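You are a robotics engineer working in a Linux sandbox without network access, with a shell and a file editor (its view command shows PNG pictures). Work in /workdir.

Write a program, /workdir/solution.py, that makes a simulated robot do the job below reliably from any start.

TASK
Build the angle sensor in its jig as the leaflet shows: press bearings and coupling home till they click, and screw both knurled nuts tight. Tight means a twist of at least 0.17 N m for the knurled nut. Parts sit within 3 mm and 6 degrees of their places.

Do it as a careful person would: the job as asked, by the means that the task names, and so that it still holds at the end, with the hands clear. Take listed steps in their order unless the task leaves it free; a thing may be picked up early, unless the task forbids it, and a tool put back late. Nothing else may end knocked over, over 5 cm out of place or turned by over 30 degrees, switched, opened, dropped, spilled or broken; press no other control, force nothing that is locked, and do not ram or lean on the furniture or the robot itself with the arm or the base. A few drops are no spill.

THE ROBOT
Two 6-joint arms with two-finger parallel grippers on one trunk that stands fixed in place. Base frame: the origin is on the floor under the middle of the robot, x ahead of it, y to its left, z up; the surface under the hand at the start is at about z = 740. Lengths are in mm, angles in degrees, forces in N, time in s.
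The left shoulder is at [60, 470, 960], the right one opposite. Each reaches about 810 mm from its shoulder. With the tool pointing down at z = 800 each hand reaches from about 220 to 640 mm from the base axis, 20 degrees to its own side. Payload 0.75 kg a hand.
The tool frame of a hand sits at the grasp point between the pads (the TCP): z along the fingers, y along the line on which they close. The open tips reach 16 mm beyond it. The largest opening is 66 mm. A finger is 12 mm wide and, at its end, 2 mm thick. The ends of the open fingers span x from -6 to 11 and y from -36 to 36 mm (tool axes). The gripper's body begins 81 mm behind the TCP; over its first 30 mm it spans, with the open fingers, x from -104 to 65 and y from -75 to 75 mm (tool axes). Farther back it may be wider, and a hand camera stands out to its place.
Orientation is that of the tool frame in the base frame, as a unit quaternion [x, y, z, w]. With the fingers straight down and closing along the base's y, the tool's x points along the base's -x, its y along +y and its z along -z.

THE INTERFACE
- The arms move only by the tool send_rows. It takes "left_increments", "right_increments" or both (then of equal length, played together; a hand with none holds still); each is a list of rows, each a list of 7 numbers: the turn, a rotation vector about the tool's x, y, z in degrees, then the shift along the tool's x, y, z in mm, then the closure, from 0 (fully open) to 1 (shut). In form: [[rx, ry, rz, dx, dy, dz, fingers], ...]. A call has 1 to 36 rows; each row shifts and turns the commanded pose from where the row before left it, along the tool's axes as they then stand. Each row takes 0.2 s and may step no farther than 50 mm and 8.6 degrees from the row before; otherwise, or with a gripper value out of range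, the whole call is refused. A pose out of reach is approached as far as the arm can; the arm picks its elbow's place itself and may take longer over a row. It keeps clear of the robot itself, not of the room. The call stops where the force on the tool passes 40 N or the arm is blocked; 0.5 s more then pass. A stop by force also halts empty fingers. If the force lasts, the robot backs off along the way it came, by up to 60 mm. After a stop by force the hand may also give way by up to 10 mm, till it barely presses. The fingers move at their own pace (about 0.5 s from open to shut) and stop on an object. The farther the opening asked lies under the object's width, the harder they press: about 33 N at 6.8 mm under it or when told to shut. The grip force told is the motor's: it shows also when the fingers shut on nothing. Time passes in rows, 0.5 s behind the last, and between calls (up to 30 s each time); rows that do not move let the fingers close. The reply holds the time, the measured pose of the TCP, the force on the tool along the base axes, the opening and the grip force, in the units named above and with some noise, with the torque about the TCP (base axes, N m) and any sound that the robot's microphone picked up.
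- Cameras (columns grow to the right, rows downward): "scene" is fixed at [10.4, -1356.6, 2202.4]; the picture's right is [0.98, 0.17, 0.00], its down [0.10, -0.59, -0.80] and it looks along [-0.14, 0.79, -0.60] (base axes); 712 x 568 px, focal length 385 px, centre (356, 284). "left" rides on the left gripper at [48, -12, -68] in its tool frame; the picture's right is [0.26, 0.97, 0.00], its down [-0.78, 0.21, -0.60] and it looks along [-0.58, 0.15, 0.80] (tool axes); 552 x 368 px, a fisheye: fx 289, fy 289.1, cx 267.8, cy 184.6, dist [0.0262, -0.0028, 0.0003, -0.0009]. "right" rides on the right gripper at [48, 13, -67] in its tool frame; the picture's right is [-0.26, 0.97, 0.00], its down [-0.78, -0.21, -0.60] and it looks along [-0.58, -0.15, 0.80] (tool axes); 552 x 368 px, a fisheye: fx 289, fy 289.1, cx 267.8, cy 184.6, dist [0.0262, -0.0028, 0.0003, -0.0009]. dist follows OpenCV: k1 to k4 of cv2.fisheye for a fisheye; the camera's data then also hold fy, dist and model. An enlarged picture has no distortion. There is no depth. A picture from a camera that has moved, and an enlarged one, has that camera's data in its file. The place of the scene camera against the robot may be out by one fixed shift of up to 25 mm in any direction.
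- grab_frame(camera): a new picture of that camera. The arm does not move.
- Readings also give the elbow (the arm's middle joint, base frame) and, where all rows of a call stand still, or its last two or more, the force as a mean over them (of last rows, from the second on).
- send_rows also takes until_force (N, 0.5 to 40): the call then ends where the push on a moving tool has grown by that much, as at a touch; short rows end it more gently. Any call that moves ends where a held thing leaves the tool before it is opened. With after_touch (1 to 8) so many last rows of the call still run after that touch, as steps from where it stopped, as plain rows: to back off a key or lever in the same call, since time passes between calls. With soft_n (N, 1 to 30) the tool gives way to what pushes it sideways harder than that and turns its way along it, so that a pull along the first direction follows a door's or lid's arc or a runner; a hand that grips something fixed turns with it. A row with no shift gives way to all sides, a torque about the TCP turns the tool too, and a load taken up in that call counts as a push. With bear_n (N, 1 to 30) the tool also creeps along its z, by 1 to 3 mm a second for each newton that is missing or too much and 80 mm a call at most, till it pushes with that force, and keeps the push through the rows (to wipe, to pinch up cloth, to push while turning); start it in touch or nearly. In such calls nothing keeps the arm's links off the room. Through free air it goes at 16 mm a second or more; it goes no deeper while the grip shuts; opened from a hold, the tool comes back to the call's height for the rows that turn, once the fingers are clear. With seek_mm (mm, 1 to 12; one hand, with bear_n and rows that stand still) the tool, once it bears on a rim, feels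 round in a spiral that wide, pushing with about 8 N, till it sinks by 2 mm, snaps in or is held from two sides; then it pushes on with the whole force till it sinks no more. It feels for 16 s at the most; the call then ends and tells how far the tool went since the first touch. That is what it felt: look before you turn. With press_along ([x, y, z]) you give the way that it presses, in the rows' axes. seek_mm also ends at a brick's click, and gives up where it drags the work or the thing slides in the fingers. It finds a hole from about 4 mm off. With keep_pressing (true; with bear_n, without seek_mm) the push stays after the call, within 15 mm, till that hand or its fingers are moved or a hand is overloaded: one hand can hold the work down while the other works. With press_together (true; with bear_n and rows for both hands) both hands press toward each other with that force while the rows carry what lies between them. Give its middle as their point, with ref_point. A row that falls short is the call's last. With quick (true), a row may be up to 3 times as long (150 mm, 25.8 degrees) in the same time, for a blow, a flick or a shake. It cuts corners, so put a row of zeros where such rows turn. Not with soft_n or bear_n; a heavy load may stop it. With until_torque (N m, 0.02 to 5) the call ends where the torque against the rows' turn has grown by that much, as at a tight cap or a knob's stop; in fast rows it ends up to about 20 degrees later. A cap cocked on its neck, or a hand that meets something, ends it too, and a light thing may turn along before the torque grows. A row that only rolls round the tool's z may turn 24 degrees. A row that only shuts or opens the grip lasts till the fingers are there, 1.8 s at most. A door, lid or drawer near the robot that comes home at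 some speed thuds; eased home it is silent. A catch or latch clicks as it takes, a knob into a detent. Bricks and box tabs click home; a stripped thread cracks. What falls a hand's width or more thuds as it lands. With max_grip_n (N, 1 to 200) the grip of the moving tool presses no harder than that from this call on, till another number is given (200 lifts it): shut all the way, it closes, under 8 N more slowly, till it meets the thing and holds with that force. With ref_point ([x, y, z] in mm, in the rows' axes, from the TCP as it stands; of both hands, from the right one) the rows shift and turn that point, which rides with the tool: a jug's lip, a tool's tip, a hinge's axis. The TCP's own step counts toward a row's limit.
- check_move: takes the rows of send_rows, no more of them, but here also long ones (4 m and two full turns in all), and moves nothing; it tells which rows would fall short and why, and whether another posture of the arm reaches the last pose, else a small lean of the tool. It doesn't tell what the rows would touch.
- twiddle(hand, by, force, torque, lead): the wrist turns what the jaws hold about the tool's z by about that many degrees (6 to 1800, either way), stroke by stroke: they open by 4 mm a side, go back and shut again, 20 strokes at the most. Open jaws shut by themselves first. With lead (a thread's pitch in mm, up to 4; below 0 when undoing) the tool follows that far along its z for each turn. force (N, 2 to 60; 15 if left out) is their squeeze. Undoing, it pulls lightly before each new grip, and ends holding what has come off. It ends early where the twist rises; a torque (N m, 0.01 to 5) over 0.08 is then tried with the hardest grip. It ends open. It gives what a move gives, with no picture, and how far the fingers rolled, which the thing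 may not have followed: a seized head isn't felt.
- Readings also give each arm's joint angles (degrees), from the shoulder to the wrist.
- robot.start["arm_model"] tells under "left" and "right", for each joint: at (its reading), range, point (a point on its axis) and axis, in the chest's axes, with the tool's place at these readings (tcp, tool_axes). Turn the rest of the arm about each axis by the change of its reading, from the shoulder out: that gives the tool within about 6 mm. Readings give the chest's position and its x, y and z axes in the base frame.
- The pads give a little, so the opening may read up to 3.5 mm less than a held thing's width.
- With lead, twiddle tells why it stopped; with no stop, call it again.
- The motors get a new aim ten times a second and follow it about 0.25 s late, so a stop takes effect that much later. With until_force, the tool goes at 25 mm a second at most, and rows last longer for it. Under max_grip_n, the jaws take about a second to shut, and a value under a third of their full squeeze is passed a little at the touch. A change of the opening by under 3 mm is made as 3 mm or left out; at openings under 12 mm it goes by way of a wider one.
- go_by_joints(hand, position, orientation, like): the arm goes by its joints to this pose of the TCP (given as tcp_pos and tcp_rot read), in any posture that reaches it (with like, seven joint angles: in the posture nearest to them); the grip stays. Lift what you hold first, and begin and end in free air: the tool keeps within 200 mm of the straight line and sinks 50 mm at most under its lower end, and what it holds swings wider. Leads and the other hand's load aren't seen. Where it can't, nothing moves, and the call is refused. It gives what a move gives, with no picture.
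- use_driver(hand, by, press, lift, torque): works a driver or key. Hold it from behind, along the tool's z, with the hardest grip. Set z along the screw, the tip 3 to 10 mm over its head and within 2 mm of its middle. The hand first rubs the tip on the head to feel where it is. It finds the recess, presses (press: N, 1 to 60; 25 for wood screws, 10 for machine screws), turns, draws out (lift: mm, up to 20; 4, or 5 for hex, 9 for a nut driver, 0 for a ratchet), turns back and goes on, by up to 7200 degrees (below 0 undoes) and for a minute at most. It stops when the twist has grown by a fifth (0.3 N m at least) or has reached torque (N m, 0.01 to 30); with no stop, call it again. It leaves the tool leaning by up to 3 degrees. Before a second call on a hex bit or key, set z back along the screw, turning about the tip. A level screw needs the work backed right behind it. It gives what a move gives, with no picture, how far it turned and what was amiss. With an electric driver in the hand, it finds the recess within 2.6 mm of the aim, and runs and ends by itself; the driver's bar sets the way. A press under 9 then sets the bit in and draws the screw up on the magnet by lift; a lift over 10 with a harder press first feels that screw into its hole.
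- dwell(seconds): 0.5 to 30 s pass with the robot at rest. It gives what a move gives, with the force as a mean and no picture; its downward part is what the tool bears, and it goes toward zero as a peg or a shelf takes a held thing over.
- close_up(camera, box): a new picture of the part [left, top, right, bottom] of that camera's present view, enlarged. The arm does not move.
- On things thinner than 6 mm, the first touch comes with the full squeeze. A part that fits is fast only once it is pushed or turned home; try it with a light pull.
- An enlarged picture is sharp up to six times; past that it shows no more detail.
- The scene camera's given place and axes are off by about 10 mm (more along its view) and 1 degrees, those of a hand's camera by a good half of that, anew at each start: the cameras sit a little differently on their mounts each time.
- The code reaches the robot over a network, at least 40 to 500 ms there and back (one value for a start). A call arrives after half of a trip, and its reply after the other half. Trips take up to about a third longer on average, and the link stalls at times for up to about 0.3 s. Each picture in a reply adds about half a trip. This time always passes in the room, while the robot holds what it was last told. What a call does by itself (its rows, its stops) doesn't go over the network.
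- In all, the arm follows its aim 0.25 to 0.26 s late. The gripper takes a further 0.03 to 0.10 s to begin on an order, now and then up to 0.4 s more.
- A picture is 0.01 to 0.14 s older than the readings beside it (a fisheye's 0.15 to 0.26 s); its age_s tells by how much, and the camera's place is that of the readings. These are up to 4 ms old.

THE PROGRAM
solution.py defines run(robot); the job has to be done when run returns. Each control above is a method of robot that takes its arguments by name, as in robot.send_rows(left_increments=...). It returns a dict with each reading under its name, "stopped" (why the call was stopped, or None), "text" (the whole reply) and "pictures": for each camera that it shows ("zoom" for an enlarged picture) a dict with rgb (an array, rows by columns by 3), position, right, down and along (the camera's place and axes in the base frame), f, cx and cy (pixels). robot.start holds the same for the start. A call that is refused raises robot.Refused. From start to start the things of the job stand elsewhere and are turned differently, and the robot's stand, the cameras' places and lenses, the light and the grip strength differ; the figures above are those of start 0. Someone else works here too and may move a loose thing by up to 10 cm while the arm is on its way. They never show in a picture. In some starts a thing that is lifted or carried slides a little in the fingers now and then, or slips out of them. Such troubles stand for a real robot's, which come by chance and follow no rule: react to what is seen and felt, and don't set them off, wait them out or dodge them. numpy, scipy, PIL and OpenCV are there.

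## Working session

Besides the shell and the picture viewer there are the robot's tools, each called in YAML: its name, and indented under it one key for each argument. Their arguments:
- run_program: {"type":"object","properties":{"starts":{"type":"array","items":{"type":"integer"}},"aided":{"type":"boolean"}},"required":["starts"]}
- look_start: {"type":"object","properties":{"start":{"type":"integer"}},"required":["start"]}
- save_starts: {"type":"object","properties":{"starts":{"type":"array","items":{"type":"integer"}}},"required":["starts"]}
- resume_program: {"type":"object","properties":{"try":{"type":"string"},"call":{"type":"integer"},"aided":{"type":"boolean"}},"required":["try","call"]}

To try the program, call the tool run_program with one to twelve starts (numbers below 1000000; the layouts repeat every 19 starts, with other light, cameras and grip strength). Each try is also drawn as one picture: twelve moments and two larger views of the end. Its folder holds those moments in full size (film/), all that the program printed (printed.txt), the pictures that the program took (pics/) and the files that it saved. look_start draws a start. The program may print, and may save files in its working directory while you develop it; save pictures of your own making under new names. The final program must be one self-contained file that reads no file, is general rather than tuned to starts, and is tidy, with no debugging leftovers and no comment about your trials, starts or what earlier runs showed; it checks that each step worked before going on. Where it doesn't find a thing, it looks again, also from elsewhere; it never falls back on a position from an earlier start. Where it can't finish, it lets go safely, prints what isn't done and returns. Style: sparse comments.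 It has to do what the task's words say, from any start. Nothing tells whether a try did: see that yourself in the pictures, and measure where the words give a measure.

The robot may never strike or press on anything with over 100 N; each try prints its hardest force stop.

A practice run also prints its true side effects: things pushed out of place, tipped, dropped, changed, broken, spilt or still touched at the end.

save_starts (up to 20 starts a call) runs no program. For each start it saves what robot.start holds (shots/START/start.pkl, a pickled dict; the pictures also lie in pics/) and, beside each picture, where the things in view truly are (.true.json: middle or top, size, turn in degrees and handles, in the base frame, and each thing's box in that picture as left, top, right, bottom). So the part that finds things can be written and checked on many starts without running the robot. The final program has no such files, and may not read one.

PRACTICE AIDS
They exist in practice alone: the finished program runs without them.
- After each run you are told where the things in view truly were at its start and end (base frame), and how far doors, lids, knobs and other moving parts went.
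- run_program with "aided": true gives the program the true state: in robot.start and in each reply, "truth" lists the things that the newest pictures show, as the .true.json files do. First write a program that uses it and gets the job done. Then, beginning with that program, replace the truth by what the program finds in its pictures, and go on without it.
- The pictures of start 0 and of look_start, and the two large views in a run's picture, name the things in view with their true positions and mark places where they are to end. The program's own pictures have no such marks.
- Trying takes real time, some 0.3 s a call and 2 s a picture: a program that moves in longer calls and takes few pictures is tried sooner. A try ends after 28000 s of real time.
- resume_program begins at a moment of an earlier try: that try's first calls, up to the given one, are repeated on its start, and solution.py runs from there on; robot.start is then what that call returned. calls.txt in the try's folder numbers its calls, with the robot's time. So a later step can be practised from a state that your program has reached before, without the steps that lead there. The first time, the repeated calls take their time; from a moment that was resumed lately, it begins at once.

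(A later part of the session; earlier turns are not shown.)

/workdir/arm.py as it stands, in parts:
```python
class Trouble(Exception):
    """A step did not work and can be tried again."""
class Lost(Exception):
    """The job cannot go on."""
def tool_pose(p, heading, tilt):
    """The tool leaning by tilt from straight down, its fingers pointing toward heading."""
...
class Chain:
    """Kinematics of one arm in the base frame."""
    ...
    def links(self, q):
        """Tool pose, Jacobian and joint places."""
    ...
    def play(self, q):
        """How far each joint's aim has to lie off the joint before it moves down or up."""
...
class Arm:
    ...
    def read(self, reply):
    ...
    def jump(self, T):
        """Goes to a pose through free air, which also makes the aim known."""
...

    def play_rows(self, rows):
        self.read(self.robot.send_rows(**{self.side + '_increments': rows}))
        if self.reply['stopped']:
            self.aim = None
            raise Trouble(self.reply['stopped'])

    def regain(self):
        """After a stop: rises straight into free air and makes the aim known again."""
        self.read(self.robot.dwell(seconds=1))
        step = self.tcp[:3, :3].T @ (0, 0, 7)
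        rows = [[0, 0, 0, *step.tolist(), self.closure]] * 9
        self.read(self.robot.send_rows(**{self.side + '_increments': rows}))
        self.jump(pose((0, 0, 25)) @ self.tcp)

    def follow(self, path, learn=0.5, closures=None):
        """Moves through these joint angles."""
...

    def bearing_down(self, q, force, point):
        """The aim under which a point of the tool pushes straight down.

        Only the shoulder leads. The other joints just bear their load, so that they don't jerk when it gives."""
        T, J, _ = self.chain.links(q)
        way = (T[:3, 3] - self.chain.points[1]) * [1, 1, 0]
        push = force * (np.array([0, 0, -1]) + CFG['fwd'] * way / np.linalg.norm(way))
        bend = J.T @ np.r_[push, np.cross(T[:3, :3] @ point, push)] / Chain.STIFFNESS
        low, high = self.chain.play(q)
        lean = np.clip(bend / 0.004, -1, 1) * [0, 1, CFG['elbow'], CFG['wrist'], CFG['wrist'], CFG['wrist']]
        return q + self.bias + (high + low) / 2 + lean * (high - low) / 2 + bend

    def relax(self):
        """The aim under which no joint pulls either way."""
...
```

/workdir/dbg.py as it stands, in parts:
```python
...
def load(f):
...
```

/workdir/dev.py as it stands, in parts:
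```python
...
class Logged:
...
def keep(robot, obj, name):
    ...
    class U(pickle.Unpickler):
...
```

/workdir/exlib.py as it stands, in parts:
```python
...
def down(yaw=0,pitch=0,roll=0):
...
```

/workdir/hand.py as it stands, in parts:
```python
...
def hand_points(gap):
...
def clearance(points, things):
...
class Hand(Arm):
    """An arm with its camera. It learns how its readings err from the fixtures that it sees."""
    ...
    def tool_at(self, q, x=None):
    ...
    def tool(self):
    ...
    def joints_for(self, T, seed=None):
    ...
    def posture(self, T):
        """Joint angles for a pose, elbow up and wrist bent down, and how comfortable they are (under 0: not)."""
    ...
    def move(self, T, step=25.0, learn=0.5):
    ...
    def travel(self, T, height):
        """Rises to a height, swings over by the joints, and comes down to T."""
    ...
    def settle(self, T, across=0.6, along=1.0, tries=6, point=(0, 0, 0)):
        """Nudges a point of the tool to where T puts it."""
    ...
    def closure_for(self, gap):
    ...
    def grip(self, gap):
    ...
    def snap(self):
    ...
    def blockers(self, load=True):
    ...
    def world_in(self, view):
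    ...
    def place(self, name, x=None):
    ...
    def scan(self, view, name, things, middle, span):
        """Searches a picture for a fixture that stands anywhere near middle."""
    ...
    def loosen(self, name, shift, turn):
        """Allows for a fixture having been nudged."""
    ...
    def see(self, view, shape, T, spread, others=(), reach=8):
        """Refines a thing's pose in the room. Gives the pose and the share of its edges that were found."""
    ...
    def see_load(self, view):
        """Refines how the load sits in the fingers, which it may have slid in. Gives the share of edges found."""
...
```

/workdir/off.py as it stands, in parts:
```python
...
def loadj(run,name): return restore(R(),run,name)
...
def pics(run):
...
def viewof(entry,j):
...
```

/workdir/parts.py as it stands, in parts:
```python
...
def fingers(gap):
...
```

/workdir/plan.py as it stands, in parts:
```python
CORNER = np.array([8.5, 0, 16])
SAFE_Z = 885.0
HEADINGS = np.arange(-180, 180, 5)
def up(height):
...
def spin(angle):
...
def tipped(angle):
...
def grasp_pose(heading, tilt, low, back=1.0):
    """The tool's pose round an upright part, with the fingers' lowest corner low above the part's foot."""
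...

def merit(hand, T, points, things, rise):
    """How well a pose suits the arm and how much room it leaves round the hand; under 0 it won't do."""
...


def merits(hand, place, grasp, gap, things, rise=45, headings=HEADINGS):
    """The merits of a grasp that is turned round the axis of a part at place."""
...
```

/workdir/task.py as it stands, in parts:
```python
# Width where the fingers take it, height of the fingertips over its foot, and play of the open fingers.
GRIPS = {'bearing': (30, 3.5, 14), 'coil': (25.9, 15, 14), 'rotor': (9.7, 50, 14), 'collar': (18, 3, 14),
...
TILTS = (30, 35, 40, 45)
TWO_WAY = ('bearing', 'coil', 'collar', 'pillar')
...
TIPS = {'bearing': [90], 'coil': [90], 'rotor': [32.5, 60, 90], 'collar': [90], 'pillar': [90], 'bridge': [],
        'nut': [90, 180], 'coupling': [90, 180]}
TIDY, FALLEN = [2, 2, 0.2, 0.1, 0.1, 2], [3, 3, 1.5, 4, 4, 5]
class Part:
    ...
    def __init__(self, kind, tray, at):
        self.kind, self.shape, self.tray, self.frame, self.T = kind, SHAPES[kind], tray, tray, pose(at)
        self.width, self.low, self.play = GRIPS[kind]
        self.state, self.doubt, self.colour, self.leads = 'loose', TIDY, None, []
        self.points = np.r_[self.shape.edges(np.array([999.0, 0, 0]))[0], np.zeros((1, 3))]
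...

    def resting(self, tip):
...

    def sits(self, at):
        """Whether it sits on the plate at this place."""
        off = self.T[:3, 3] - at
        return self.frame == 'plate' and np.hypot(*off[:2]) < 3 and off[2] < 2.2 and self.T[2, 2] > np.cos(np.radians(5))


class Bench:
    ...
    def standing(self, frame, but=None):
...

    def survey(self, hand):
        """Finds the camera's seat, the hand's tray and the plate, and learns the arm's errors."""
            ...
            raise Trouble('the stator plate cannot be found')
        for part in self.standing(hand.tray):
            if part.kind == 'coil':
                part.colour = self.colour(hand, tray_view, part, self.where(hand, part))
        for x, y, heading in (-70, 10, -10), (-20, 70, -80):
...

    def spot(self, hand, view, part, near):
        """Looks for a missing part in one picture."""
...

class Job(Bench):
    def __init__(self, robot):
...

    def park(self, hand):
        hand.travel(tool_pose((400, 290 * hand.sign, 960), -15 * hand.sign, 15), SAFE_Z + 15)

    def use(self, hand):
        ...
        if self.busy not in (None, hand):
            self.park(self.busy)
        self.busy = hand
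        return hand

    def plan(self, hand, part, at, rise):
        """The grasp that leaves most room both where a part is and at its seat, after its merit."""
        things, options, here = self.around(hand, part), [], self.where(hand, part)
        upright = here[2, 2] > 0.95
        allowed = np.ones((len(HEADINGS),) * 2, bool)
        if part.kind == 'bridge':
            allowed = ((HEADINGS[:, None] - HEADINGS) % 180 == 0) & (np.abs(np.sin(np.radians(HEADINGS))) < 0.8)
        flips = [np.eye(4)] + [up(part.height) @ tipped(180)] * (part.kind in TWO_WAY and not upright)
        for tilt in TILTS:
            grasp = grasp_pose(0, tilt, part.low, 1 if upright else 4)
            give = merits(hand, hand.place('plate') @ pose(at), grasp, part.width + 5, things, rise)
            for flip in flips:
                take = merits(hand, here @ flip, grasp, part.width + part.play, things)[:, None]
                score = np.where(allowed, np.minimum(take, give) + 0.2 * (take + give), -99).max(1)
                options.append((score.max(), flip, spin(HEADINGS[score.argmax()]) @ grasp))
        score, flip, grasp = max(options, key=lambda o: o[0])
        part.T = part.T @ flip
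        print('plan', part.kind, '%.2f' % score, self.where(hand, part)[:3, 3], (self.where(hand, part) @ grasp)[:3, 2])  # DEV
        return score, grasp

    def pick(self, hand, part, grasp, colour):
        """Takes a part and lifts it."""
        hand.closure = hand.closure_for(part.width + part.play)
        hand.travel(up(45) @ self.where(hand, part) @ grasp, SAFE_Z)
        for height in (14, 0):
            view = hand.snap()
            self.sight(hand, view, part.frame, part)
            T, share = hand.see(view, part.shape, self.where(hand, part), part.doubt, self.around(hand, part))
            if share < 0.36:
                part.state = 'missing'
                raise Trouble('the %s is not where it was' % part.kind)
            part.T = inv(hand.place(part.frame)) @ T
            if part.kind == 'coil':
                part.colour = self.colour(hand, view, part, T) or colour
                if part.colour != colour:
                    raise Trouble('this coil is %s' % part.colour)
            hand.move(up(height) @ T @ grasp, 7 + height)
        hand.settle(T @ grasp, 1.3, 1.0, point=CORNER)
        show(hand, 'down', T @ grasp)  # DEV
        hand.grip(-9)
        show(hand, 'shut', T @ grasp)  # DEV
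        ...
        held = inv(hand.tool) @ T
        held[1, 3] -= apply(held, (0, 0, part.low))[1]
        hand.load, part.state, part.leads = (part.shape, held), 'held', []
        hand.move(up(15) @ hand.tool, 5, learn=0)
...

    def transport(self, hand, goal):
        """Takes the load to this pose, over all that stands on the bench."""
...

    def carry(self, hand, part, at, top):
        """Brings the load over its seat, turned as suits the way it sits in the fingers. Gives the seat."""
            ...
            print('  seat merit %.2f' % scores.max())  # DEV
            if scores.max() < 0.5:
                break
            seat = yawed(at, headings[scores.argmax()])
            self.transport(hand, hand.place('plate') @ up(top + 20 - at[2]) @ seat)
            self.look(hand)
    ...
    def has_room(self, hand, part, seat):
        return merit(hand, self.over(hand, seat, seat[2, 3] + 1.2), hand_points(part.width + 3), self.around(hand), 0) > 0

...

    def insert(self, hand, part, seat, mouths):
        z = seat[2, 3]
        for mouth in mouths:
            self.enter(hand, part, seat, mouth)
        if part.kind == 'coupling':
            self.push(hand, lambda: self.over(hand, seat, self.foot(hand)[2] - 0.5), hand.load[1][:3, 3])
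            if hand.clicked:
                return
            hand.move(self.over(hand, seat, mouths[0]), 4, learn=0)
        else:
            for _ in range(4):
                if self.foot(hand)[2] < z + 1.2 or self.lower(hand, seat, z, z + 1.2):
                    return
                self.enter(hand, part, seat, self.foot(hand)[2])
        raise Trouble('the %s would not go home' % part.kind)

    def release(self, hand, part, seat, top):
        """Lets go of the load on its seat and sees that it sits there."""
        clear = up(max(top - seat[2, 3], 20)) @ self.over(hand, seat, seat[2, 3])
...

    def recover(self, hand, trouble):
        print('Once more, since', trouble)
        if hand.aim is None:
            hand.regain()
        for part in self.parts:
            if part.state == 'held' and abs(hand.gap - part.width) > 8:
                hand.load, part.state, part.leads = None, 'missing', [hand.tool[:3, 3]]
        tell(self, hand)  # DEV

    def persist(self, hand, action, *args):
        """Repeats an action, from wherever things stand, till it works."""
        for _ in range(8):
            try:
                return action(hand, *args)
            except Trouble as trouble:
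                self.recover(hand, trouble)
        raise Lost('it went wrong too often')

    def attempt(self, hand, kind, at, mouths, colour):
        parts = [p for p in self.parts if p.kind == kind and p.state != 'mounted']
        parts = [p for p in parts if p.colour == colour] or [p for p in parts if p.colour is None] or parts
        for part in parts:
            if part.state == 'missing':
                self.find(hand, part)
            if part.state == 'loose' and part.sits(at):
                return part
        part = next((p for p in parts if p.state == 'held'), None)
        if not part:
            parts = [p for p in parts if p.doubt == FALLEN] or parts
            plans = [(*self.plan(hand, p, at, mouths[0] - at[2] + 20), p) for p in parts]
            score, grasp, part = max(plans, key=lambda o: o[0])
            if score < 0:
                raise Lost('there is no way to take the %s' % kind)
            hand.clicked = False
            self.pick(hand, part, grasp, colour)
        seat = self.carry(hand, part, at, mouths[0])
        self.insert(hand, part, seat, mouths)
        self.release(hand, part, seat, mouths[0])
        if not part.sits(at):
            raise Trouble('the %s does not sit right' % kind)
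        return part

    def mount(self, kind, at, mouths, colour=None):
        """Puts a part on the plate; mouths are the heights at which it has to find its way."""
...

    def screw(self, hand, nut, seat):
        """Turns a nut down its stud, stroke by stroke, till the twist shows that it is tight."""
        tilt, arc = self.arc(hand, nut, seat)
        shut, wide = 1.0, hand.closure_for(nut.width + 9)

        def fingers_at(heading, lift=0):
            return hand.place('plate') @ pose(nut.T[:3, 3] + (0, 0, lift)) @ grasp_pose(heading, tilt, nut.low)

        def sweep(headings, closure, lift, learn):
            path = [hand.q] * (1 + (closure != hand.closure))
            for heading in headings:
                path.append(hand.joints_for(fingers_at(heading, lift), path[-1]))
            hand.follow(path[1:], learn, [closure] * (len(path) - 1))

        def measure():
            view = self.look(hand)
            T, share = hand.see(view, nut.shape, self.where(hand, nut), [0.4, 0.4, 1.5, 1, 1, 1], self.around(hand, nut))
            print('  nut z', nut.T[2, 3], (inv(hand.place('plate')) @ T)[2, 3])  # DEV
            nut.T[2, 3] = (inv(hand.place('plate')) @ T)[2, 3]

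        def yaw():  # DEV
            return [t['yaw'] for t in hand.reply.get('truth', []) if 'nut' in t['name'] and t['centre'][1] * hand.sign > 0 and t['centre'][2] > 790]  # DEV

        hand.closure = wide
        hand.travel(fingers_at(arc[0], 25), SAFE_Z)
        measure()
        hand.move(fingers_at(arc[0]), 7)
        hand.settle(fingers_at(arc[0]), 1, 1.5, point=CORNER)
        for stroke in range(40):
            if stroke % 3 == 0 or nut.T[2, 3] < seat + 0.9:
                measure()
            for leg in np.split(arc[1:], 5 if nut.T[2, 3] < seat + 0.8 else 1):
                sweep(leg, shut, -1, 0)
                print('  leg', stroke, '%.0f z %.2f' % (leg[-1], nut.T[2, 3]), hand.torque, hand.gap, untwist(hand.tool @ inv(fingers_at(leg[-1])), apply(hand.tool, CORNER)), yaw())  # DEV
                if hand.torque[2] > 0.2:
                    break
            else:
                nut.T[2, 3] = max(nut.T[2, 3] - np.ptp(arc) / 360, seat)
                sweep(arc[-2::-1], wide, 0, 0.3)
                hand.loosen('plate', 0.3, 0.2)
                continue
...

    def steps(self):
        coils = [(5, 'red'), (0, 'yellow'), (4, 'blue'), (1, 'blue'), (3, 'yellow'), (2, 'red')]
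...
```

View /workdir/pics/a.png

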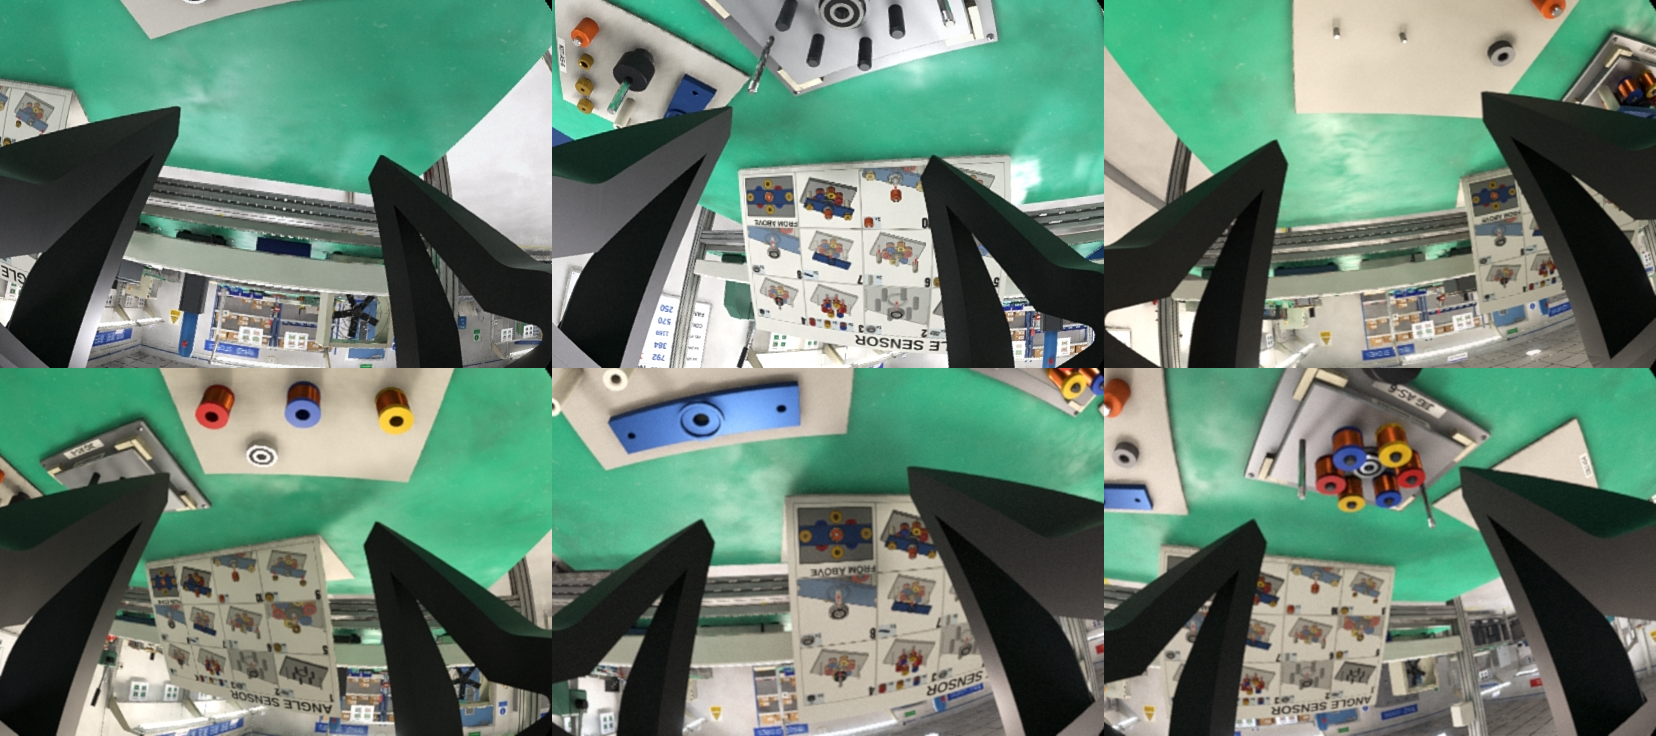

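```bash
cd /workdir; mkdir -p old/v38; cp vis.py parts.py arm.py hand.py plan.py task.py old/v38/; python3 - <<'E'
def sub(f, old, new):
    s=open(f).read(); assert s.count(old)==1,(f,old,s.count(old)); open(f,'w').write(s.replace(old,new))
def block(f, a, b, new):
    s=open(f).read(); i=s.index(a); k=s.index(b,i) if b else len(s); open(f,'w').write(s[:i]+new+s[k:])

block('arm.py','    def bearing_down','    def relax','''    def bearing_down(self, q, force, point):
        """The aim under which a point of the tool pushes straight down.

        Only the shoulder leads. The other joints just bear their load, so that they don't jerk when it gives."""
        T, J, _ = self.chain.links(q)
        push = np.array([0, 0, -force])
        bend = J.T @ np.r_[push, np.cross(T[:3, :3] @ point, push)] / Chain.STIFFNESS
        low, high = self.chain.play(q)
        lean = np.clip(bend / 0.004, -1, 1) * [0, 1, -1, -1, -1, -1]
        return q + self.bias + (high + low) / 2 + lean * (high - low) / 2 + bend

''')
block('arm.py','    def play_rows','    def follow','''    def play_rows(self, rows):
        self.read(self.robot.send_rows(**{self.side + '_increments': rows}))
        if self.reply['stopped'] or 'out of reach' in self.reply['text']:
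            self.aim = None
            raise Trouble(self.reply['stopped'] or 'the arm fell short')

    def regain(self):
        """After a stop: rises straight into free air and makes the aim known again."""
        self.read(self.robot.dwell(seconds=1))
        still, rise = ([0, 0, 0, *(self.tcp[2, :3] * z).tolist(), self.closure] for z in (0, 7))
        self.read(self.robot.send_rows(**{self.side + '_increments': [still] * 4 + [rise] * 9}))
        self.jump(pose((0, 0, 25) + 0.03 * (self.chain.points[1] - self.tcp[:3, 3])) @ self.tcp)

''')
block('plan.py','def merit(','def merits','''def loose_grasp(tilt, height):
    """The tool's pose, leaning any way against a part's axis, with the pads on that axis at this height."""
    T = tool_pose((0, 0, 0), 0, tilt)
    T[:3, 3] = (0, 0, height) - T[:3, :3] @ (3.5, 0, 13)
    return T


def merit(hand, T, points, things, rise):
    """How well a pose suits the arm and how much room it leaves round the hand; under 0 it is cramped."""
    comfort = hand.posture(T)[1]
    if comfort > -4:
        comfort = min(comfort, hand.posture(up(rise) @ T)[1] + 4)
    if comfort <= -4:
        return comfort
    room = clearance(apply(T, points), things)
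    least = min(room, comfort / 2, 5)
    return least if least < 0 else least + 0.3 * min(room, 8) + 0.1 * min(comfort, 25)


''')

block('task.py','# Width where','TILTS','''# Width and middle height of where the fingers take it, height of the fingertips over its foot, play of the open fingers.
GRIPS = {'bearing': (30, 4.5, 3.5, 14), 'coil': (25.9, 13, 15, 14), 'rotor': (9.7, 38, 50, 14),
         'collar': (18, 5, 3, 14), 'pillar': (16, 21, 29, 14), 'bridge': (38, 8, 8, 7), 'nut': (25.2, 9, 6, 14),
         'coupling': (24, 10, 3, 14)}
''')
sub('task.py',"self.width, self.low, self.play = GRIPS[kind]","self.width, self.middle, self.low, self.play = GRIPS[kind]")
sub('task.py',"self.state, self.doubt, self.colour, self.leads = 'loose', TIDY, None, []","self.state, self.doubt, self.colour, self.shades, self.leads = 'loose', TIDY, None, None, []")
sub('task.py',"np.cos(np.radians(5))","np.cos(np.radians(5.5))")
sub('task.py',"    def survey(self, hand):",'''    def shades(self, hand, view, part, T):
        """The colours that show within the outline of a part at T, as two hues and a brightness."""
        W, middle = hand.world_in(view), np.array([0, 0, part.height / 2])
        P = apply(W @ T, middle + 0.8 * (part.points - middle))
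        things = [(s, W @ B) for s, B in self.around(hand, part)] + hand.blockers()
        P = P[view.inside(view.project(P)) & ~hidden(np.zeros(3), P, things, -0.15)]
        if len(P) < 30:
            return None
        return np.log(view.sample(view.project(P)[None])[0] + 20) @ [[1, 0, 0.08], [-1, 1, 0.08], [0, -1, 0.08]]

    def resembles(self, hand, view, part, T):
        """The share of the colours at T that the part has shown before."""
        shades = self.shades(hand, view, part, T)
        if shades is None or part.kind == 'coil' and part.colour not in (None, self.colour(hand, view, part, T)):
            return 0
        if part.shades is None:
            return 1
        return np.mean(np.percentile(np.linalg.norm(shades[:, None] - part.shades, axis=-1), 6, axis=1) < 0.2)

    def survey(self, hand):''')
sub('task.py','''        for part in self.standing(hand.tray):
            if part.kind''','''        for part in self.standing(hand.tray):
            part.shades = self.shades(hand, tray_view, part, self.where(hand, part))
            if part.kind''')
E
cat > ev1.py <<'E'
exec(open('off.py').read())
import io,contextlib
def quiet(f,*a):
    with contextlib.redirect_stdout(io.StringIO()): return f(*a)
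res={}
for s in (6,8,9,11,12,13,14,15,16,17):
    run='038_start%d'%s; P=pics(run); j=loadj(run,'s0')
    for p in j.parts: p.shades=None
    for side in 'right','left':
        i=min(k for k,e in P.items() if e[1]==side); h,v=viewof(P[i],j)
        for p in j.standing(h.tray):
            T,_=quiet(h.see,v,p.shape,j.where(h,p),TIDY,j.around(h,p)); p.shades=j.shades(h,v,p,T)
    ref=[p.shades for p in j.parts]
    for k in range(0,16):
        try: jj=loadj(run,'s%d'%k); n=jj.robot.base
        except Exception: continue
        for p,r in zip(jj.parts,ref): p.shades=r
        i=min(q for q in P if q>n); h,v=viewof(P[i],jj)
        if not quiet(jj.sight,h,v,h.tray): continue
        for p in jj.standing(h.tray):
            T,share=quiet(h.see,v,p.shape,jj.where(h,p),TIDY,jj.around(h,p))
            if share>0.4:
                res.setdefault(p.kind,[]).append(quiet(jj.resembles,h,v,p,T))
                for d in ((35,20,0),(-30,25,0)): res.setdefault(p.kind+' bg',[]).append(quiet(jj.resembles,h,v,p,T@pose(d)))
for k,v in sorted(res.items()): print(k,len(v),np.percentile(v,[0,5,25,50,75,95]))
E
python3 ev1.py
```

```text
bearing 76 [0.82 0.95 0.97 1.   1.   1.  ]
bearing bg 152 [0.   0.   0.09 0.25 1.   1.  ]
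bridge 50 [0.   0.75 0.89 0.92 0.94 0.99]
bridge bg 100 [0.   0.   0.21 0.31 0.42 0.56]
coil 176 [0.   0.   0.43 0.55 0.69 0.88]
coil bg 352 [0.   0.   0.   0.   0.   0.03]
collar 10 [0.52 0.58 0.83 0.89 0.96 0.96]
collar bg 20 [0.   0.   0.   0.   0.   0.03]
coupling 35 [0.79 0.81 0.89 0.94 0.98 1.  ]
coupling bg 70 [0.   0.   0.22 0.24 0.4  1.  ]
nut 52 [0.   0.   0.81 0.9  0.93 0.98]
nut bg 104 [0.   0.   0.   0.   0.   0.66]
pillar 50 [0.92 0.94 0.98 1.   1.   1.  ]
pillar bg 100 [0.   0.   0.41 0.52 1.   1.  ]
rotor 10 [0.   0.32 0.74 0.82 0.98 1.  ]
rotor bg 20 [0.   0.   0.   0.2  0.48 0.62]
```

```bash
cd /workdir; cat > ed.py <<'E'
def sub(f, old, new):
    s=open(f).read(); assert s.count(old)==1,(f,old,s.count(old)); open(f,'w').write(s.replace(old,new))
def block(f, a, b, new):
    s=open(f).read(); i=s.index(a); k=s.index(b,i) if b else len(s); open(f,'w').write(s[:i]+new+s[k:])
E
python3 - <<'E'
from ed import *
block('task.py','    def spot(','class Job','''    def spot(self, hand, view, part, near, places):
        """The best match for a missing part in one picture: at one of its own places, or anywhere that is free."""
        others, fits = self.around(hand, part), [(0, None)]
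        strays = [T for tip in [0] + TIPS[part.kind] for T in self.candidates(hand, view, part, near, tip)]
        for k, guess in enumerate(places + strays):
            T, share = hand.see(view, part.shape, guess, FALLEN, others, 5)
            if share > 0.3:
                T, share = hand.see(view, part.shape, T, FALLEN, others, 4)
            nested = k < len(places) and np.hypot(*(T - guess)[:2, 3]) < 3.5
            if share > 0.3 and (nested or clearance(apply(up(3) @ T, part.points), others) > -2):
                like = self.resembles(hand, view, part, T)
                print('  option %d share %.2f like %.2f' % (k, share, like), nested, T[:3, 3], T[:3, 2])  # DEV
                if like > 0.3 and all(np.linalg.norm(T[:3, 3] - p) > 8 for p in part.mirages):
                    fits.append((share + 0.05 * nested + 0.1 * (like - 1), T))
        return max(fits, key=lambda f: f[0])

    def peer(self, hand, near):
        """Takes a picture of the bench round a point."""
        shoulder = hand.chain.points[1]
        way = np.array([near[0], hand.sign * max(hand.sign * near[1], -80)]) - shoulder[:2]
        far = np.clip(np.linalg.norm(way), 360, 800)
        tilt = max(0, (far - 580) / 8)
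        at = shoulder[:2] + way / np.linalg.norm(way) * (far - 45 - 4.5 * tilt)
        hand.closure = 0.0
        hand.travel(tool_pose((*at, 895), np.degrees(np.arctan2(way[1], way[0])), tilt), SAFE_Z)
        return hand.snap()

    def find(self, hand, part, seats):
        """Searches for a missing part from one place after another; a faint match is looked at again."""
        leads = [self.where(hand, part)[:3, 3]] + part.leads
        rings = [(r * np.cos(a), r * np.sin(a), 0) for r, n in ((0, 1), (90, 4), (190, 8)) for a in np.arange(n) * 2 * np.pi / n]
        for near in [lead + shift for shift in rings for lead in leads]:
            faint = None
            for _ in range(2):
                view = self.peer(hand, near)
                if not any([self.sight(hand, view, frame, part) for frame in hand.places]):
                    hand.scan(view, hand.tray, self.things(hand.tray), hand.place(hand.tray)[:3, 3], (120, 120))
                places = [self.where(hand, part)] + [hand.place('plate') @ seat for seat in seats]
                score, T = self.spot(hand, view, part, near, places)
                print('found', part.kind, score, T is not None and (T[:3, 3], T[:3, 2]), hand.robot.base + len(hand.robot.log) - 1)  # DEV
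                if score > 0.56 or score > 0.4 and faint is not None and np.linalg.norm(T[:3, 3] - faint) < 8:
                    part.frame = min(hand.places, key=lambda name: np.linalg.norm(hand.place(name)[:3, 3] - T[:3, 3]))
                    part.T, part.state, part.doubt = inv(hand.place(part.frame)) @ T, 'loose', FALLEN
                    return
                if score < 0.33:
                    break
                faint = T[:3, 3]
                near = faint + (25, 25 * hand.sign, 0) * np.sign(faint - near)
        raise Lost('the %s cannot be found' % part.kind)


''')
sub('task.py',"self.state, self.doubt, self.colour, self.shades, self.leads = 'loose', TIDY, None, None, []","self.state, self.doubt, self.colour, self.shades = 'loose', TIDY, None, None\n        self.leads, self.mirages = [], []")
sub('task.py','''    def sits(self, at):''','''    def axis_turn(self, T):
        """The turn of a round part at T that brings its y axis level."""
        return spin(np.degrees(np.arctan2(-T[2, 1], -T[2, 0])))

    def sits(self, at):''') if 0 else None

block('task.py','    def plan(','    def pick(','''    def plan(self, hand, part, at, rise):
        """The grasp that leaves most room both where a part is and at its seat, after its merit."""
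        things, options, here = self.around(hand, part), [], self.where(hand, part)
        upright = here[2, 2] > 0.95
        allowed = np.ones((len(HEADINGS),) * 2, bool)
        if part.kind == 'bridge':
            allowed = ((HEADINGS[:, None] - HEADINGS) % 180 == 0) & (np.abs(np.sin(np.radians(HEADINGS))) < 0.8)
        flips = [np.eye(4)] + [up(part.height) @ tipped(180)] * (part.kind in TWO_WAY and not upright)
        for tilt in TILTS:
            grasp = grasp_pose(0, tilt, part.low, 1 if upright else 4)
            give = merits(hand, hand.place('plate') @ pose(at), grasp, part.width + 5, things, rise)
            for flip in flips:
                take = merits(hand, here @ flip, grasp, part.width + part.play, things)[:, None]
                least = np.minimum(take, give)
                score = np.where(allowed, least + 0.2 * (take + give) * (least > 0), -99).max(1)
                options.append((score.max(), flip, spin(HEADINGS[score.argmax()]) @ grasp))
        score, flip, grasp = max(options, key=lambda o: o[0])
        part.T = part.T @ flip
        print('plan', part.kind, '%.2f' % score, self.where(hand, part)[:3, 3], (self.where(hand, part) @ grasp)[:3, 2])  # DEV
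        return score, grasp

    def rests(self, hand, part):
        """Poses in which to put a part down on a free patch: upright, or else lying with its foot away from the arm."""
        things, reach = self.around(hand, part), np.hypot(*part.points[:, :2].T).max() + part.height / 2
        spots = apply(hand.place(hand.tray), lattice(np.arange(-240, 241, 15), np.arange(-180, 181, 15), [0]))
        spots[:, 2] = self.ground(hand, spots)
        ring = np.array([apply(spin(a), (reach, 0, 0)) for a in range(0, 360, 20)])
        for spot in spots[np.argsort(np.linalg.norm(spots - (440, 280 * hand.sign, 0), axis=1))]:
            if np.ptp(self.ground(hand, spot + ring)) == 0 and clearance(spot + np.r_[ring, ring / 2], things) > 25:
                way = hand.chain.points[1] - spot
                turns = [] if part.kind == 'bridge' else sorted(range(-150, 181, 30), key=abs)
                return [pose(spot)] + [yawed(spot, np.degrees(np.arctan2(way[1], way[0])) + t) @ part.resting(90) for t in turns]
        raise Lost('there is no room to put down the %s' % part.kind)

    def best_rest(self, hand, part, rests, grasp):
        """The rank and the pose of the first of these rests that a grasp allows."""
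        for rank, rest in enumerate(rests):
            scores = merits(hand, rest, grasp, part.width + part.play, self.around(hand, part), headings=HEADINGS[::2])
            if scores.max() > 1:
                return rank, rest @ spin(HEADINGS[::2][scores.argmax()])
        return len(rests), None

    def turn_over(self, hand, part, colour):
        """Brings a part that lies awkwardly into a handier pose."""
        rests, options = self.rests(hand, part), []
        for tilt in range(-180, 180, 15):
            grasp = loose_grasp(tilt, part.middle)
            take = merits(hand, self.where(hand, part), grasp, part.width + part.play, self.around(hand, part))
            if take.max() > -1:
                rank, _ = self.best_rest(hand, part, rests, grasp)
                options.append((rank - min(take.max(), 3), rank, spin(HEADINGS[take.argmax()]) @ grasp))
        _, rank, grasp = min(options + [(99, len(rests), None)], key=lambda o: o[0])
        print('turn over', rank, grasp is not None and (self.where(hand, part) @ grasp)[:3, [0, 2]].T)  # DEV
        if rank == len(rests):
            raise Lost('there is no way to take the %s' % part.kind)
        self.pick(hand, part, grasp, colour)
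        self.put_down(hand, part)

''')
sub('task.py','''                part.state = 'missing'
                raise Trouble('the %s is not where it was' % part.kind)
            part.T = inv(hand.place(part.frame)) @ T
''','''                part.state, part.mirages = 'missing', part.mirages[-2:] + [self.where(hand, part)[:3, 3]] * part.sought
                raise Trouble('the %s is not where it was' % part.kind)
            part.T = inv(hand.place(part.frame)) @ T
''') if 0 else None
sub('task.py',"held[1, 3] -= apply(held, (0, 0, part.low))[1]","held[1, 3] -= apply(held, (0, 0, part.middle))[1]")
block('task.py','    def transport(','    def carry(','''    def transport(self, hand, part, goal):
        """Takes the load to this pose, over all that stands on the bench."""
        T = goal @ inv(hand.load[1])
        hang = max(U[2, 3] - apply(U @ hand.load[1], part.points)[:, 2].min() for U in (T, hand.tool))
        hand.travel(T, max(SAFE_Z, 848 + hang))

    def put_down(self, hand, part):
        """Sets the load down on a free patch of the tray or the bench."""
        _, goal = self.best_rest(hand, part, self.rests(hand, part), inv(hand.load[1]))
        if goal is None:
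            raise Lost('there is no way to put down the %s' % part.kind)
        self.transport(hand, part, up(12) @ goal)
        view = hand.snap()
        hand.see_load(view)
        self.sight(hand, view, hand.tray)
        for depth in (0.5, 1.5, 3):
            hand.move(up(-depth) @ goal @ inv(hand.load[1]), 4, learn=0)
            if (hand.tool @ hand.load[1])[2, 3] < goal[2, 3] + 0.7:
                break
        part.frame, part.T = hand.tray, inv(hand.place(hand.tray)) @ hand.tool @ hand.load[1]
        hand.grip(part.width + part.play)
        hand.load, part.state, part.doubt = None, 'loose', FALLEN
        hand.move(up(30) @ hand.tool, 8, learn=0)

''')
sub('task.py',"self.transport(hand, hand.place('plate')","self.transport(hand, part, hand.place('plate')")
sub('task.py',"if scores.max() < 0.5:","if scores.max() < -0.7:")
sub('task.py',"hand_points(part.width + 3), self.around(hand), 0) > 0","hand_points(part.width + 5), self.around(hand), 0) > -1.2")
block('task.py','    def insert(','    def release(','''    def insert(self, hand, part, seat, mouths):
        z = seat[2, 3]
        for mouth in mouths:
            self.enter(hand, part, seat, mouth)
        for _ in range(4):
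            if part.kind == 'coupling':
                self.push(hand, lambda: self.over(hand, seat, self.foot(hand)[2] - 0.5), hand.load[1][:3, 3])
                if hand.clicked:
                    return
                hand.move(self.over(hand, seat, self.foot(hand)[2]), 4, learn=0)
                self.look(hand)
            elif self.foot(hand)[2] < z + 1.2 or self.lower(hand, seat, z, z + 1.2):
                return
            else:
                self.enter(hand, part, seat, self.foot(hand)[2])
        raise Trouble('the %s would not go home' % part.kind)

''')
block('task.py','    def recover(','    def mount(','''    def recover(self, hand, trouble):
        print('Once more, since', trouble)
        for part in self.parts:
            if part.state == 'held' and (hand.clicked or abs(hand.gap - part.width) > 8):
                hand.load, part.state, part.leads = None, 'missing', [hand.tool[:3, 3]]
        if hand.aim is None:
            if not hand.load:
                hand.closure = hand.closure_for(hand.gap + 6)
            hand.regain()
        tell(self, hand)  # DEV

    def persist(self, hand, action, *args):
        """Repeats an action, from wherever things stand, till it works."""
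        for _ in range(12):
            try:
                return action(hand, *args)
            except Trouble as trouble:
                self.recover(hand, trouble)
        raise Lost('it went wrong too often')

    def attempt(self, hand, kind, at, mouths, colour):
        parts = [p for p in self.parts if p.kind == kind and p.state != 'mounted']
        parts = [p for p in parts if p.colour == colour] or [p for p in parts if p.colour is None] or parts
        for part in parts:
            if part.state == 'missing':
                self.find(hand, part, [pose((*at[:2], z)) for z in np.arange(at[2], mouths[0] + 2, 5)])
            if part.state == 'loose' and part.sits(at):
                return part
        part = next((p for p in parts if p.state == 'held'), None)
        if not part:
            parts = [p for p in parts if p.doubt == FALLEN] or parts
            plans = [(*self.plan(hand, p, at, mouths[0] - at[2] + 20), p) for p in parts]
            score, grasp, part = max(plans, key=lambda o: o[0])
            hand.clicked = False
            if score < -0.5:
                self.turn_over(hand, part, colour)
                raise Trouble('the %s lay awkwardly' % kind)
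            self.pick(hand, part, grasp, colour)
        seat = self.carry(hand, part, at, mouths[0])
        self.insert(hand, part, seat, mouths)
        self.release(hand, part, seat, mouths[0])
        if not part.sits(at):
            raise (Lost if hand.clicked else Trouble)('the %s does not sit right' % kind)
        return part

''')
block('task.py','    def screw(','    def steps(','''    def screw(self, hand, nut, seat):
        """Turns a nut down its stud, stroke by stroke, till the twist shows that it is tight."""
        tilt, arc = self.arc(hand, nut, seat)
        shut, wide, short = 1.0, hand.closure_for(nut.width + 9), arc.mean() + np.linspace(8, -8, 5)

        def fingers_at(heading, lift=0):
            return hand.place('plate') @ pose(nut.T[:3, 3] + (0, 0, lift)) @ grasp_pose(heading, tilt, nut.low)

        def sweep(headings, closure, lift, learn):
            path = [hand.q] * (1 + (closure != hand.closure))
            for heading in headings:
                path.append(hand.joints_for(fingers_at(heading, lift), path[-1]))
            hand.follow(path[1:], learn, [closure] * (len(path) - 1))
            return hand.torque[2]

        def measure():
            view = self.look(hand)
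            T, _ = hand.see(view, nut.shape, self.where(hand, nut), [0.4, 0.4, 1.5, 1, 1, 1], self.around(hand, nut))
            print('  nut z', nut.T[2, 3], (inv(hand.place('plate')) @ T)[2, 3])  # DEV
            nut.T[2, 3] = (inv(hand.place('plate')) @ T)[2, 3]

        def go_back(start, end):
            sweep(np.linspace(start, end, 2 + int(abs(end - start) / 8))[1:], wide, 0, 0.3)
            hand.loosen('plate', 0.3, 0.2)

        def probe(start, closure):
            go_back(start, short[0])
            measure()
            hand.settle(fingers_at(short[0]), 1, 1.5, point=CORNER)
            twist = sweep(short[1:], closure, -1, 0)
            hand.grip(nut.width + 9)
            return twist

        hand.closure = wide
        hand.travel(fingers_at(arc[0], 25), SAFE_Z)
        measure()
        hand.move(fingers_at(arc[0]), 7)
        hand.settle(fingers_at(arc[0]), 1, 1.5, point=CORNER)
        for stroke in range(60):
            if stroke % 3 == 0 or nut.T[2, 3] < seat + 0.9:
                measure()
            for leg in np.split(arc[1:], 5 if nut.T[2, 3] < seat + 0.8 else 1):
                twist = sweep(leg, shut, -1, 0)
                print('  leg', stroke, '%.0f z %.2f' % (leg[-1], nut.T[2, 3]), hand.torque, hand.gap)  # DEV
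                if twist > 0.2:
                    break
            else:
                nut.T[2, 3] = max(nut.T[2, 3] - np.ptp(arc) / 360, seat)
                go_back(arc[-1], arc[0])
                continue
            hand.grip(nut.width + 9)
            idle, *firm = probe(leg[-1], wide), probe(short[-1], shut), probe(short[-1], shut)
            print('  TWIST', twist, idle, firm, nut.T[2, 3])  # DEV
            if max(twist, *firm) - idle > 0.24 and max(firm) - idle > 0.1:
                hand.move(fingers_at(short[-1], 25), 6, learn=0)
                if nut.T[2, 3] > seat + 1.5:
                    raise Lost('a nut binds above its seat')
                nut.T[2, 3] = seat
                return
            go_back(short[-1], arc[0])
        raise Lost('a nut would not get tight')

''')
sub('task.py','''    def park(self, hand):
        hand.travel(tool_pose((400, 290 * hand.sign, 960), -15 * hand.sign, 15), SAFE_Z + 15)
''','''    def aside(self, hand):
        return tool_pose((400, 290 * hand.sign, 960), -15 * hand.sign, 15)

    def park(self, hand):
        hand.travel(self.aside(hand), SAFE_Z + 15)

    def begin(self):
        for hand in self.left, self.right:
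            hand.jump(self.aside(hand))
        for hand in self.right, self.left:
            self.persist(self.use(hand), self.survey)
''')
sub('task.py',"            self.park(self.busy)\n","            self.persist(self.busy, self.park)\n")
E
grep -n "mirages" task.py
```

```text
20:        self.leads, self.mirages = [], []
173:                if like > 0.3 and all(np.linalg.norm(T[:3, 3] - p) > 8 for p in part.mirages):
```

```bash
cd /workdir; python3 - <<'E'
from ed import *
sub('task.py',"all(np.linalg.norm(T[:3, 3] - p) > 8 for p in part.mirages)","sum(np.linalg.norm(T[:3, 3] - p) < 8 for p in part.mirages) < 2")
sub('task.py','''        leads = [self.where(hand, part)[:3, 3]] + part.leads
''','''        last = self.where(hand, part)[:3, 3]
        part.leads = [last] + [p for p in part.leads if np.hypot(*(p - last)[:2]) > 50]
''')
sub('task.py',"for lead in leads]:","for lead in part.leads]:")
sub('task.py','''                part.state = 'missing'
                raise Trouble('the %s is not where it was' % part.kind)
''','''                part.state, part.mirages = 'missing', part.mirages + [self.where(hand, part)[:3, 3]]
                raise Trouble('the %s is not where it was' % part.kind)
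''')
sub('task.py','''            hand.move(up(height) @ T @ grasp, 7 + height)
''','''            part.shades = np.r_[part.shades, self.shades(hand, view, part, T)]
            hand.move(up(height) @ T @ grasp, 7 + height)
''')
sub('task.py','''        if len(P) < 30:
            return None
        return np.log(view.sample(view.project(P)[None])[0] + 20) @''','''        rgb = view.sample(view.project(P)[None])[0] if len(P) >= 30 else np.zeros((0, 3))
        return np.log(rgb + 20) @''')
sub('task.py',"if shades is None or part.kind","if not len(shades) or part.kind")
sub('task.py',"if part.shades is None:","if not len(part.shades):")
sub('task.py',"'loose', TIDY, None, None","'loose', TIDY, None, np.zeros((0, 3))")
sub('task.py',"hand.load, part.state, part.leads = (part.shape, held), 'held', []","hand.load, part.state, part.leads, part.mirages = (part.shape, held), 'held', [], []")
E
cat > e.py <<'E'
@logged
def run(robot):
    j = Job(robot)
    j.begin()
    print([p.colour for p in j.parts]); keep(robot, j, 's0')
    go(robot, j)
E
cat > es.py <<'E'
RATE = 0.3
_transport = Job.transport
def transport(self, hand, part, goal):
    first = not getattr(part, 'tried', False); part.tried = True
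    if not first or RNG.random() > RATE * (2 if part.kind in ('rotor', 'nut', 'coupling', 'pillar', 'collar', 'bridge') else 0.7):
        return _transport(self, hand, part, goal)
    def follow(path, learn=0.5, closures=None):
        k = int(RNG.integers(2, max(3, len(path) * 0.8))); path = path[:k + 3]
        print('SABOTAGE', part.kind, k, hand.tool_at(path[k])[:3, 3])
        Hand.follow(hand, path, 0, [hand.closure] * k + [hand.closure_for(part.width + 12)] * (len(path) - k))
    hand.follow = follow
    try: _transport(self, hand, part, goal)
    finally: del hand.follow
    hand.grip(-9)
    raise Trouble('sabotage')
Job.transport = transport
@logged
def run(robot):
    global RNG
    RNG = np.random.default_rng(int(abs(robot.start['left_tcp_pos'][0] * 1000 + robot.start['right_tcp_pos'][1] * 77)))
    j = Job(robot)
    j.begin()
    print([p.colour for p in j.parts]); keep(robot, j, 's0')
    go(robot, j)
E
cat > x.py <<'E'
def show(h, what, T=None):
    print(' ', what, 't', h.reply['clock'], 'miss', untwist(h.tool @ inv(T), apply(T, CORNER)) if T is not None else '', 'F', h.force, 'gap', h.gap, h.reply[h.side + '_gripper_force'], h.reply['stopped'] or '', [l for l in h.reply['text'].split('\n') if 'hear' in l])
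def tell(j, h):
    robot = j.robot; r = robot.dwell(seconds=0.5); h.read(r)
    odd = [p for p in j.parts if p.state in ('held', 'missing') or p.state == 'loose' and p.doubt == FALLEN]
    print('TROUBLE', [(p.kind, p.state) for p in odd], h.reply['clock'], h.tool[:3, 3], h.gap, [(t['name'], t['centre'], t['tilt'], t['yaw']) for t in r.get('truth', []) if any(p.kind in t['name'] for p in odd)])
    keep(robot, j, 't%d' % (robot.base + len(robot.log) - 1))
def go(robot, j, first=0, last=99):
    for i, (name, action, *args) in list(enumerate(j.steps()))[first:last]:
        action(*args); keep(robot, j, 's%d' % (i + 1))
    j.park(j.busy); print('ALL DONE', j.busy.reply['clock'])
def truth(h, name):
    c=[x for x in h.reply.get('truth',[]) if name in x['name']]
    return c and ((np.array(c[0]['centre'])-(540,0,773)).tolist(), c[0]['tilt'])
E
cat > ev2.py <<'E'
exec(open('off.py').read())
import io,contextlib,time
def quiet(f,*a):
    with contextlib.redirect_stdout(io.StringIO()): return f(*a)
j=loadj('038_start9','s7')
fresh=Job.__new__(Job); 
for p in j.parts:
    q=Part(p.kind,p.tray,(0,0,0)); p.middle=q.middle; p.low=q.low; p.shades=q.shades; p.mirages=[]
h=j.right
class Done(Exception): pass
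def pick(hand,part,grasp,colour):
    hand.load=(part.shape,inv(grasp)); part.state='held'
def put(hand,part):
    r,goal=j.best_rest(hand,part,j.rests(hand,part),inv(hand.load[1])); part.T=inv(hand.place(part.frame))@goal; part.state='loose'; hand.load=None; print('   put',r,goal[:3,3],goal[:3,2])
j.pick=pick; j.put_down=put
for kind,at,rise in (('nut',(0,64,55.6),24),('rotor',(0,0,2),27),('coupling',(0,0,62),30),('pillar',(0,64,0),79),('collar',(0,0,31),61)):
    p=[p for p in j.parts if p.kind==kind][0]; T0=p.T
    for tip in TIPS[kind]:
      for yaw in (0,90,200) if tip!=180 else (0,):
        p.T=inv(h.place(p.frame))@yawed((470,-150,740),yaw)@p.resting(tip); t=time.time(); print(kind,tip,yaw,end=': ')
        for k in range(4):
            s,g=quiet(j.plan,h,p,at,rise); print('%.1f'%s,end=' ')
            if s>=-0.5: break
            try: j.turn_over(h,p,None)
            except Lost as e: print(e); break
        print('t %.0f'%(time.time()-t))
    p.T=T0
E
python3 ev2.py | cut -c1-200
```

```text
nut 90 0: -14.0 turn over 1 [[ 0.87  0.09  0.49]
 [ 0.5  -0.15 -0.85]]
   put 1 [ 447.43 -269.62  752.6 ] [-0.89 -0.46  0.  ]
-1.4 turn over 0 [[-0.69 -0.55 -0.47]
 [ 0.58 -0.03 -0.81]]
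   put 0 [ 441.21 -272.83  740.  ] [0. 0. 1.]
9.9 t 13
nut 90 90: -6.8 turn over 0 [[ 0.17  0.87 -0.47]
 [ 0.3  -0.5  -0.81]]
   put 0 [ 441.21 -272.83  740.  ] [0. 0. 1.]
9.9 t 7
nut 90 200: 10.1 t 1
nut 180 0: -7.7 turn over 4 [[-0.84  0.22 -0.5 ]
 [ 0.48 -0.13 -0.87]]
   put 4 [ 447.11 -276.61  752.6 ] [-0.84  0.54  0.  ]
10.2 t 9
rotor 32.5 0: 12.4 t 1
rotor 32.5 90: 12.4 t 1
rotor 32.5 200: 12.3 t 1
rotor 60 0: 11.8 t 1
rotor 60 90: 12.1 t 1
rotor 60 200: 12.4 t 1
rotor 90 0: -20.6 turn over 0 [[ 1.    0.    0.  ]
 [-0.    0.77 -0.64]]
   put 0 [ 411.66 -278.    740.  ] [0. 0. 1.]
12.4 t 7
rotor 90 90: -7.7 turn over 0 [[ 0.    1.    0.  ]
 [ 0.26 -0.   -0.97]]
   put 0 [ 411.66 -278.    740.  ] [0. 0. 1.]
12.4 t 7
rotor 90 200: 12.4 t 1
coupling 90 0: -9.9 turn over 0 [[ 0.87  0.17 -0.47]
 [-0.5   0.3  -0.81]]
   put 0 [ 441.21 -272.83  740.  ] [0. 0. 1.]
12.5 t 7
coupling 90 90: -4.9 turn over 0 [[ 0.17  0.87 -0.47]
 [ 0.3  -0.5  -0.81]]
   put 0 [ 441.21 -272.83  740.  ] [0. 0. 1.]
12.5 t 8
coupling 90 200: 12.5 t 1
coupling 180 0: -7.5 turn over 1 [[ 0.26 -0.02  0.97]
 [ 0.96 -0.08 -0.26]]
   put 1 [ 452.76 -266.86  752.  ] [-0.89 -0.46  0.  ]
-1.1 turn over 0 [[-0.69 -0.55 -0.47]
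 [ 0.58 -0.03 -0.81]]
   put 0 [ 441.21 -272.83  740.  ] [0. 0. 1.]
12.5 t 17
pillar 90 0: 7.7 t 1
pillar 90 90: 7.7 t 1
pillar 90 200: 7.6 t 1
collar 90 0: 12.1 t 1
collar 90 90: 12.1 t 1
collar 90 200: 11.9 t 1
```

```bash
cd /workdir; sed -n '168,182p' runs/038_start10/out.txt | cut -c1-150; ls runs/038_start10/film; python3 - <<'E'
import cv2
a=cv2.imread('runs/038_start10/film.png'); print(a.shape)
E
```

```text
found coil 0.5970828891098294 (array([427.23, 283.48, 758.42]), array([ 0.11,  0.99, -0.01]))
plan coil 2.85 [430.11 309.31 758.24] [ 0.35  0.73 -0.59]
  sight coil tray share 0.71 odd 4.8 [ 0.61 -0.95 -0.46  0.11 -0.39  0.04] [0.09 0.07 0.13 0.09 0.1  0.06]
  see share 0.72 [ 0.41  0.72 -0.07  0.95 -0.35  0.  ] [0.81 0.54 0.29 0.86 0.77 4.  ]
  colour 132.3445 66.82732 56.647003
  sight coil tray share 0.71 odd 1.0 [ 0.11 -0.08  0.26 -0.05 -0.06 -0.02] [0.09 0.09 0.12 0.1  0.09 0.08]
  see share 0.74 [ 0.08 -0.19 -0.02  0.06 -0.24  0.  ] [0.34 0.23 0.18 0.43 0.5  4.  ]
  colour 95.001816 49.20855 40.827797
  down t 144.4 miss [ 0.22 -0.81  0.47 -0.3  -0.17  0.12] F [-2.2  2.6  3. ] gap 40.8 0.1  []
  shut t 145.8 miss [ 0.11 -0.59  0.28 -0.23 -0.1   0.17] F [0.01 0.3  0.46] gap 24.4 32.6  []
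  load share 0.72 [-0.59  0.04 -0.1   0.68  0.33 -0.01] [0.27 0.24 0.16 0.43 0.43 1.99]
  seat merit 1.28
  load share 0.73 [-0.19 -0.14 -0.02 -0.15  0.23  0.01] [0.27 0.25 0.16 0.42 0.41 1.99]
  sight plate share 0.51 odd 6.7 [-0.04 -0.11 -0.86 -0.03  0.25  0.22] [0.21 0.16 0.23 0.13 0.16 0.19]
  load share 0.73 [ 0.09  0.07  0.03  0.04 -0.04 -0.  ] [0.28 0.25 0.16 0.41 0.4  1.99]
00_0s.png
01_31s.png
02_74s.png
03_103s.png
04_156s.png
05_200s.png
06_288s.png
07_362s.png
08_499s.png
09_615s.png
10_801s.png
11_874s.png
(1000, 1280, 3)
```

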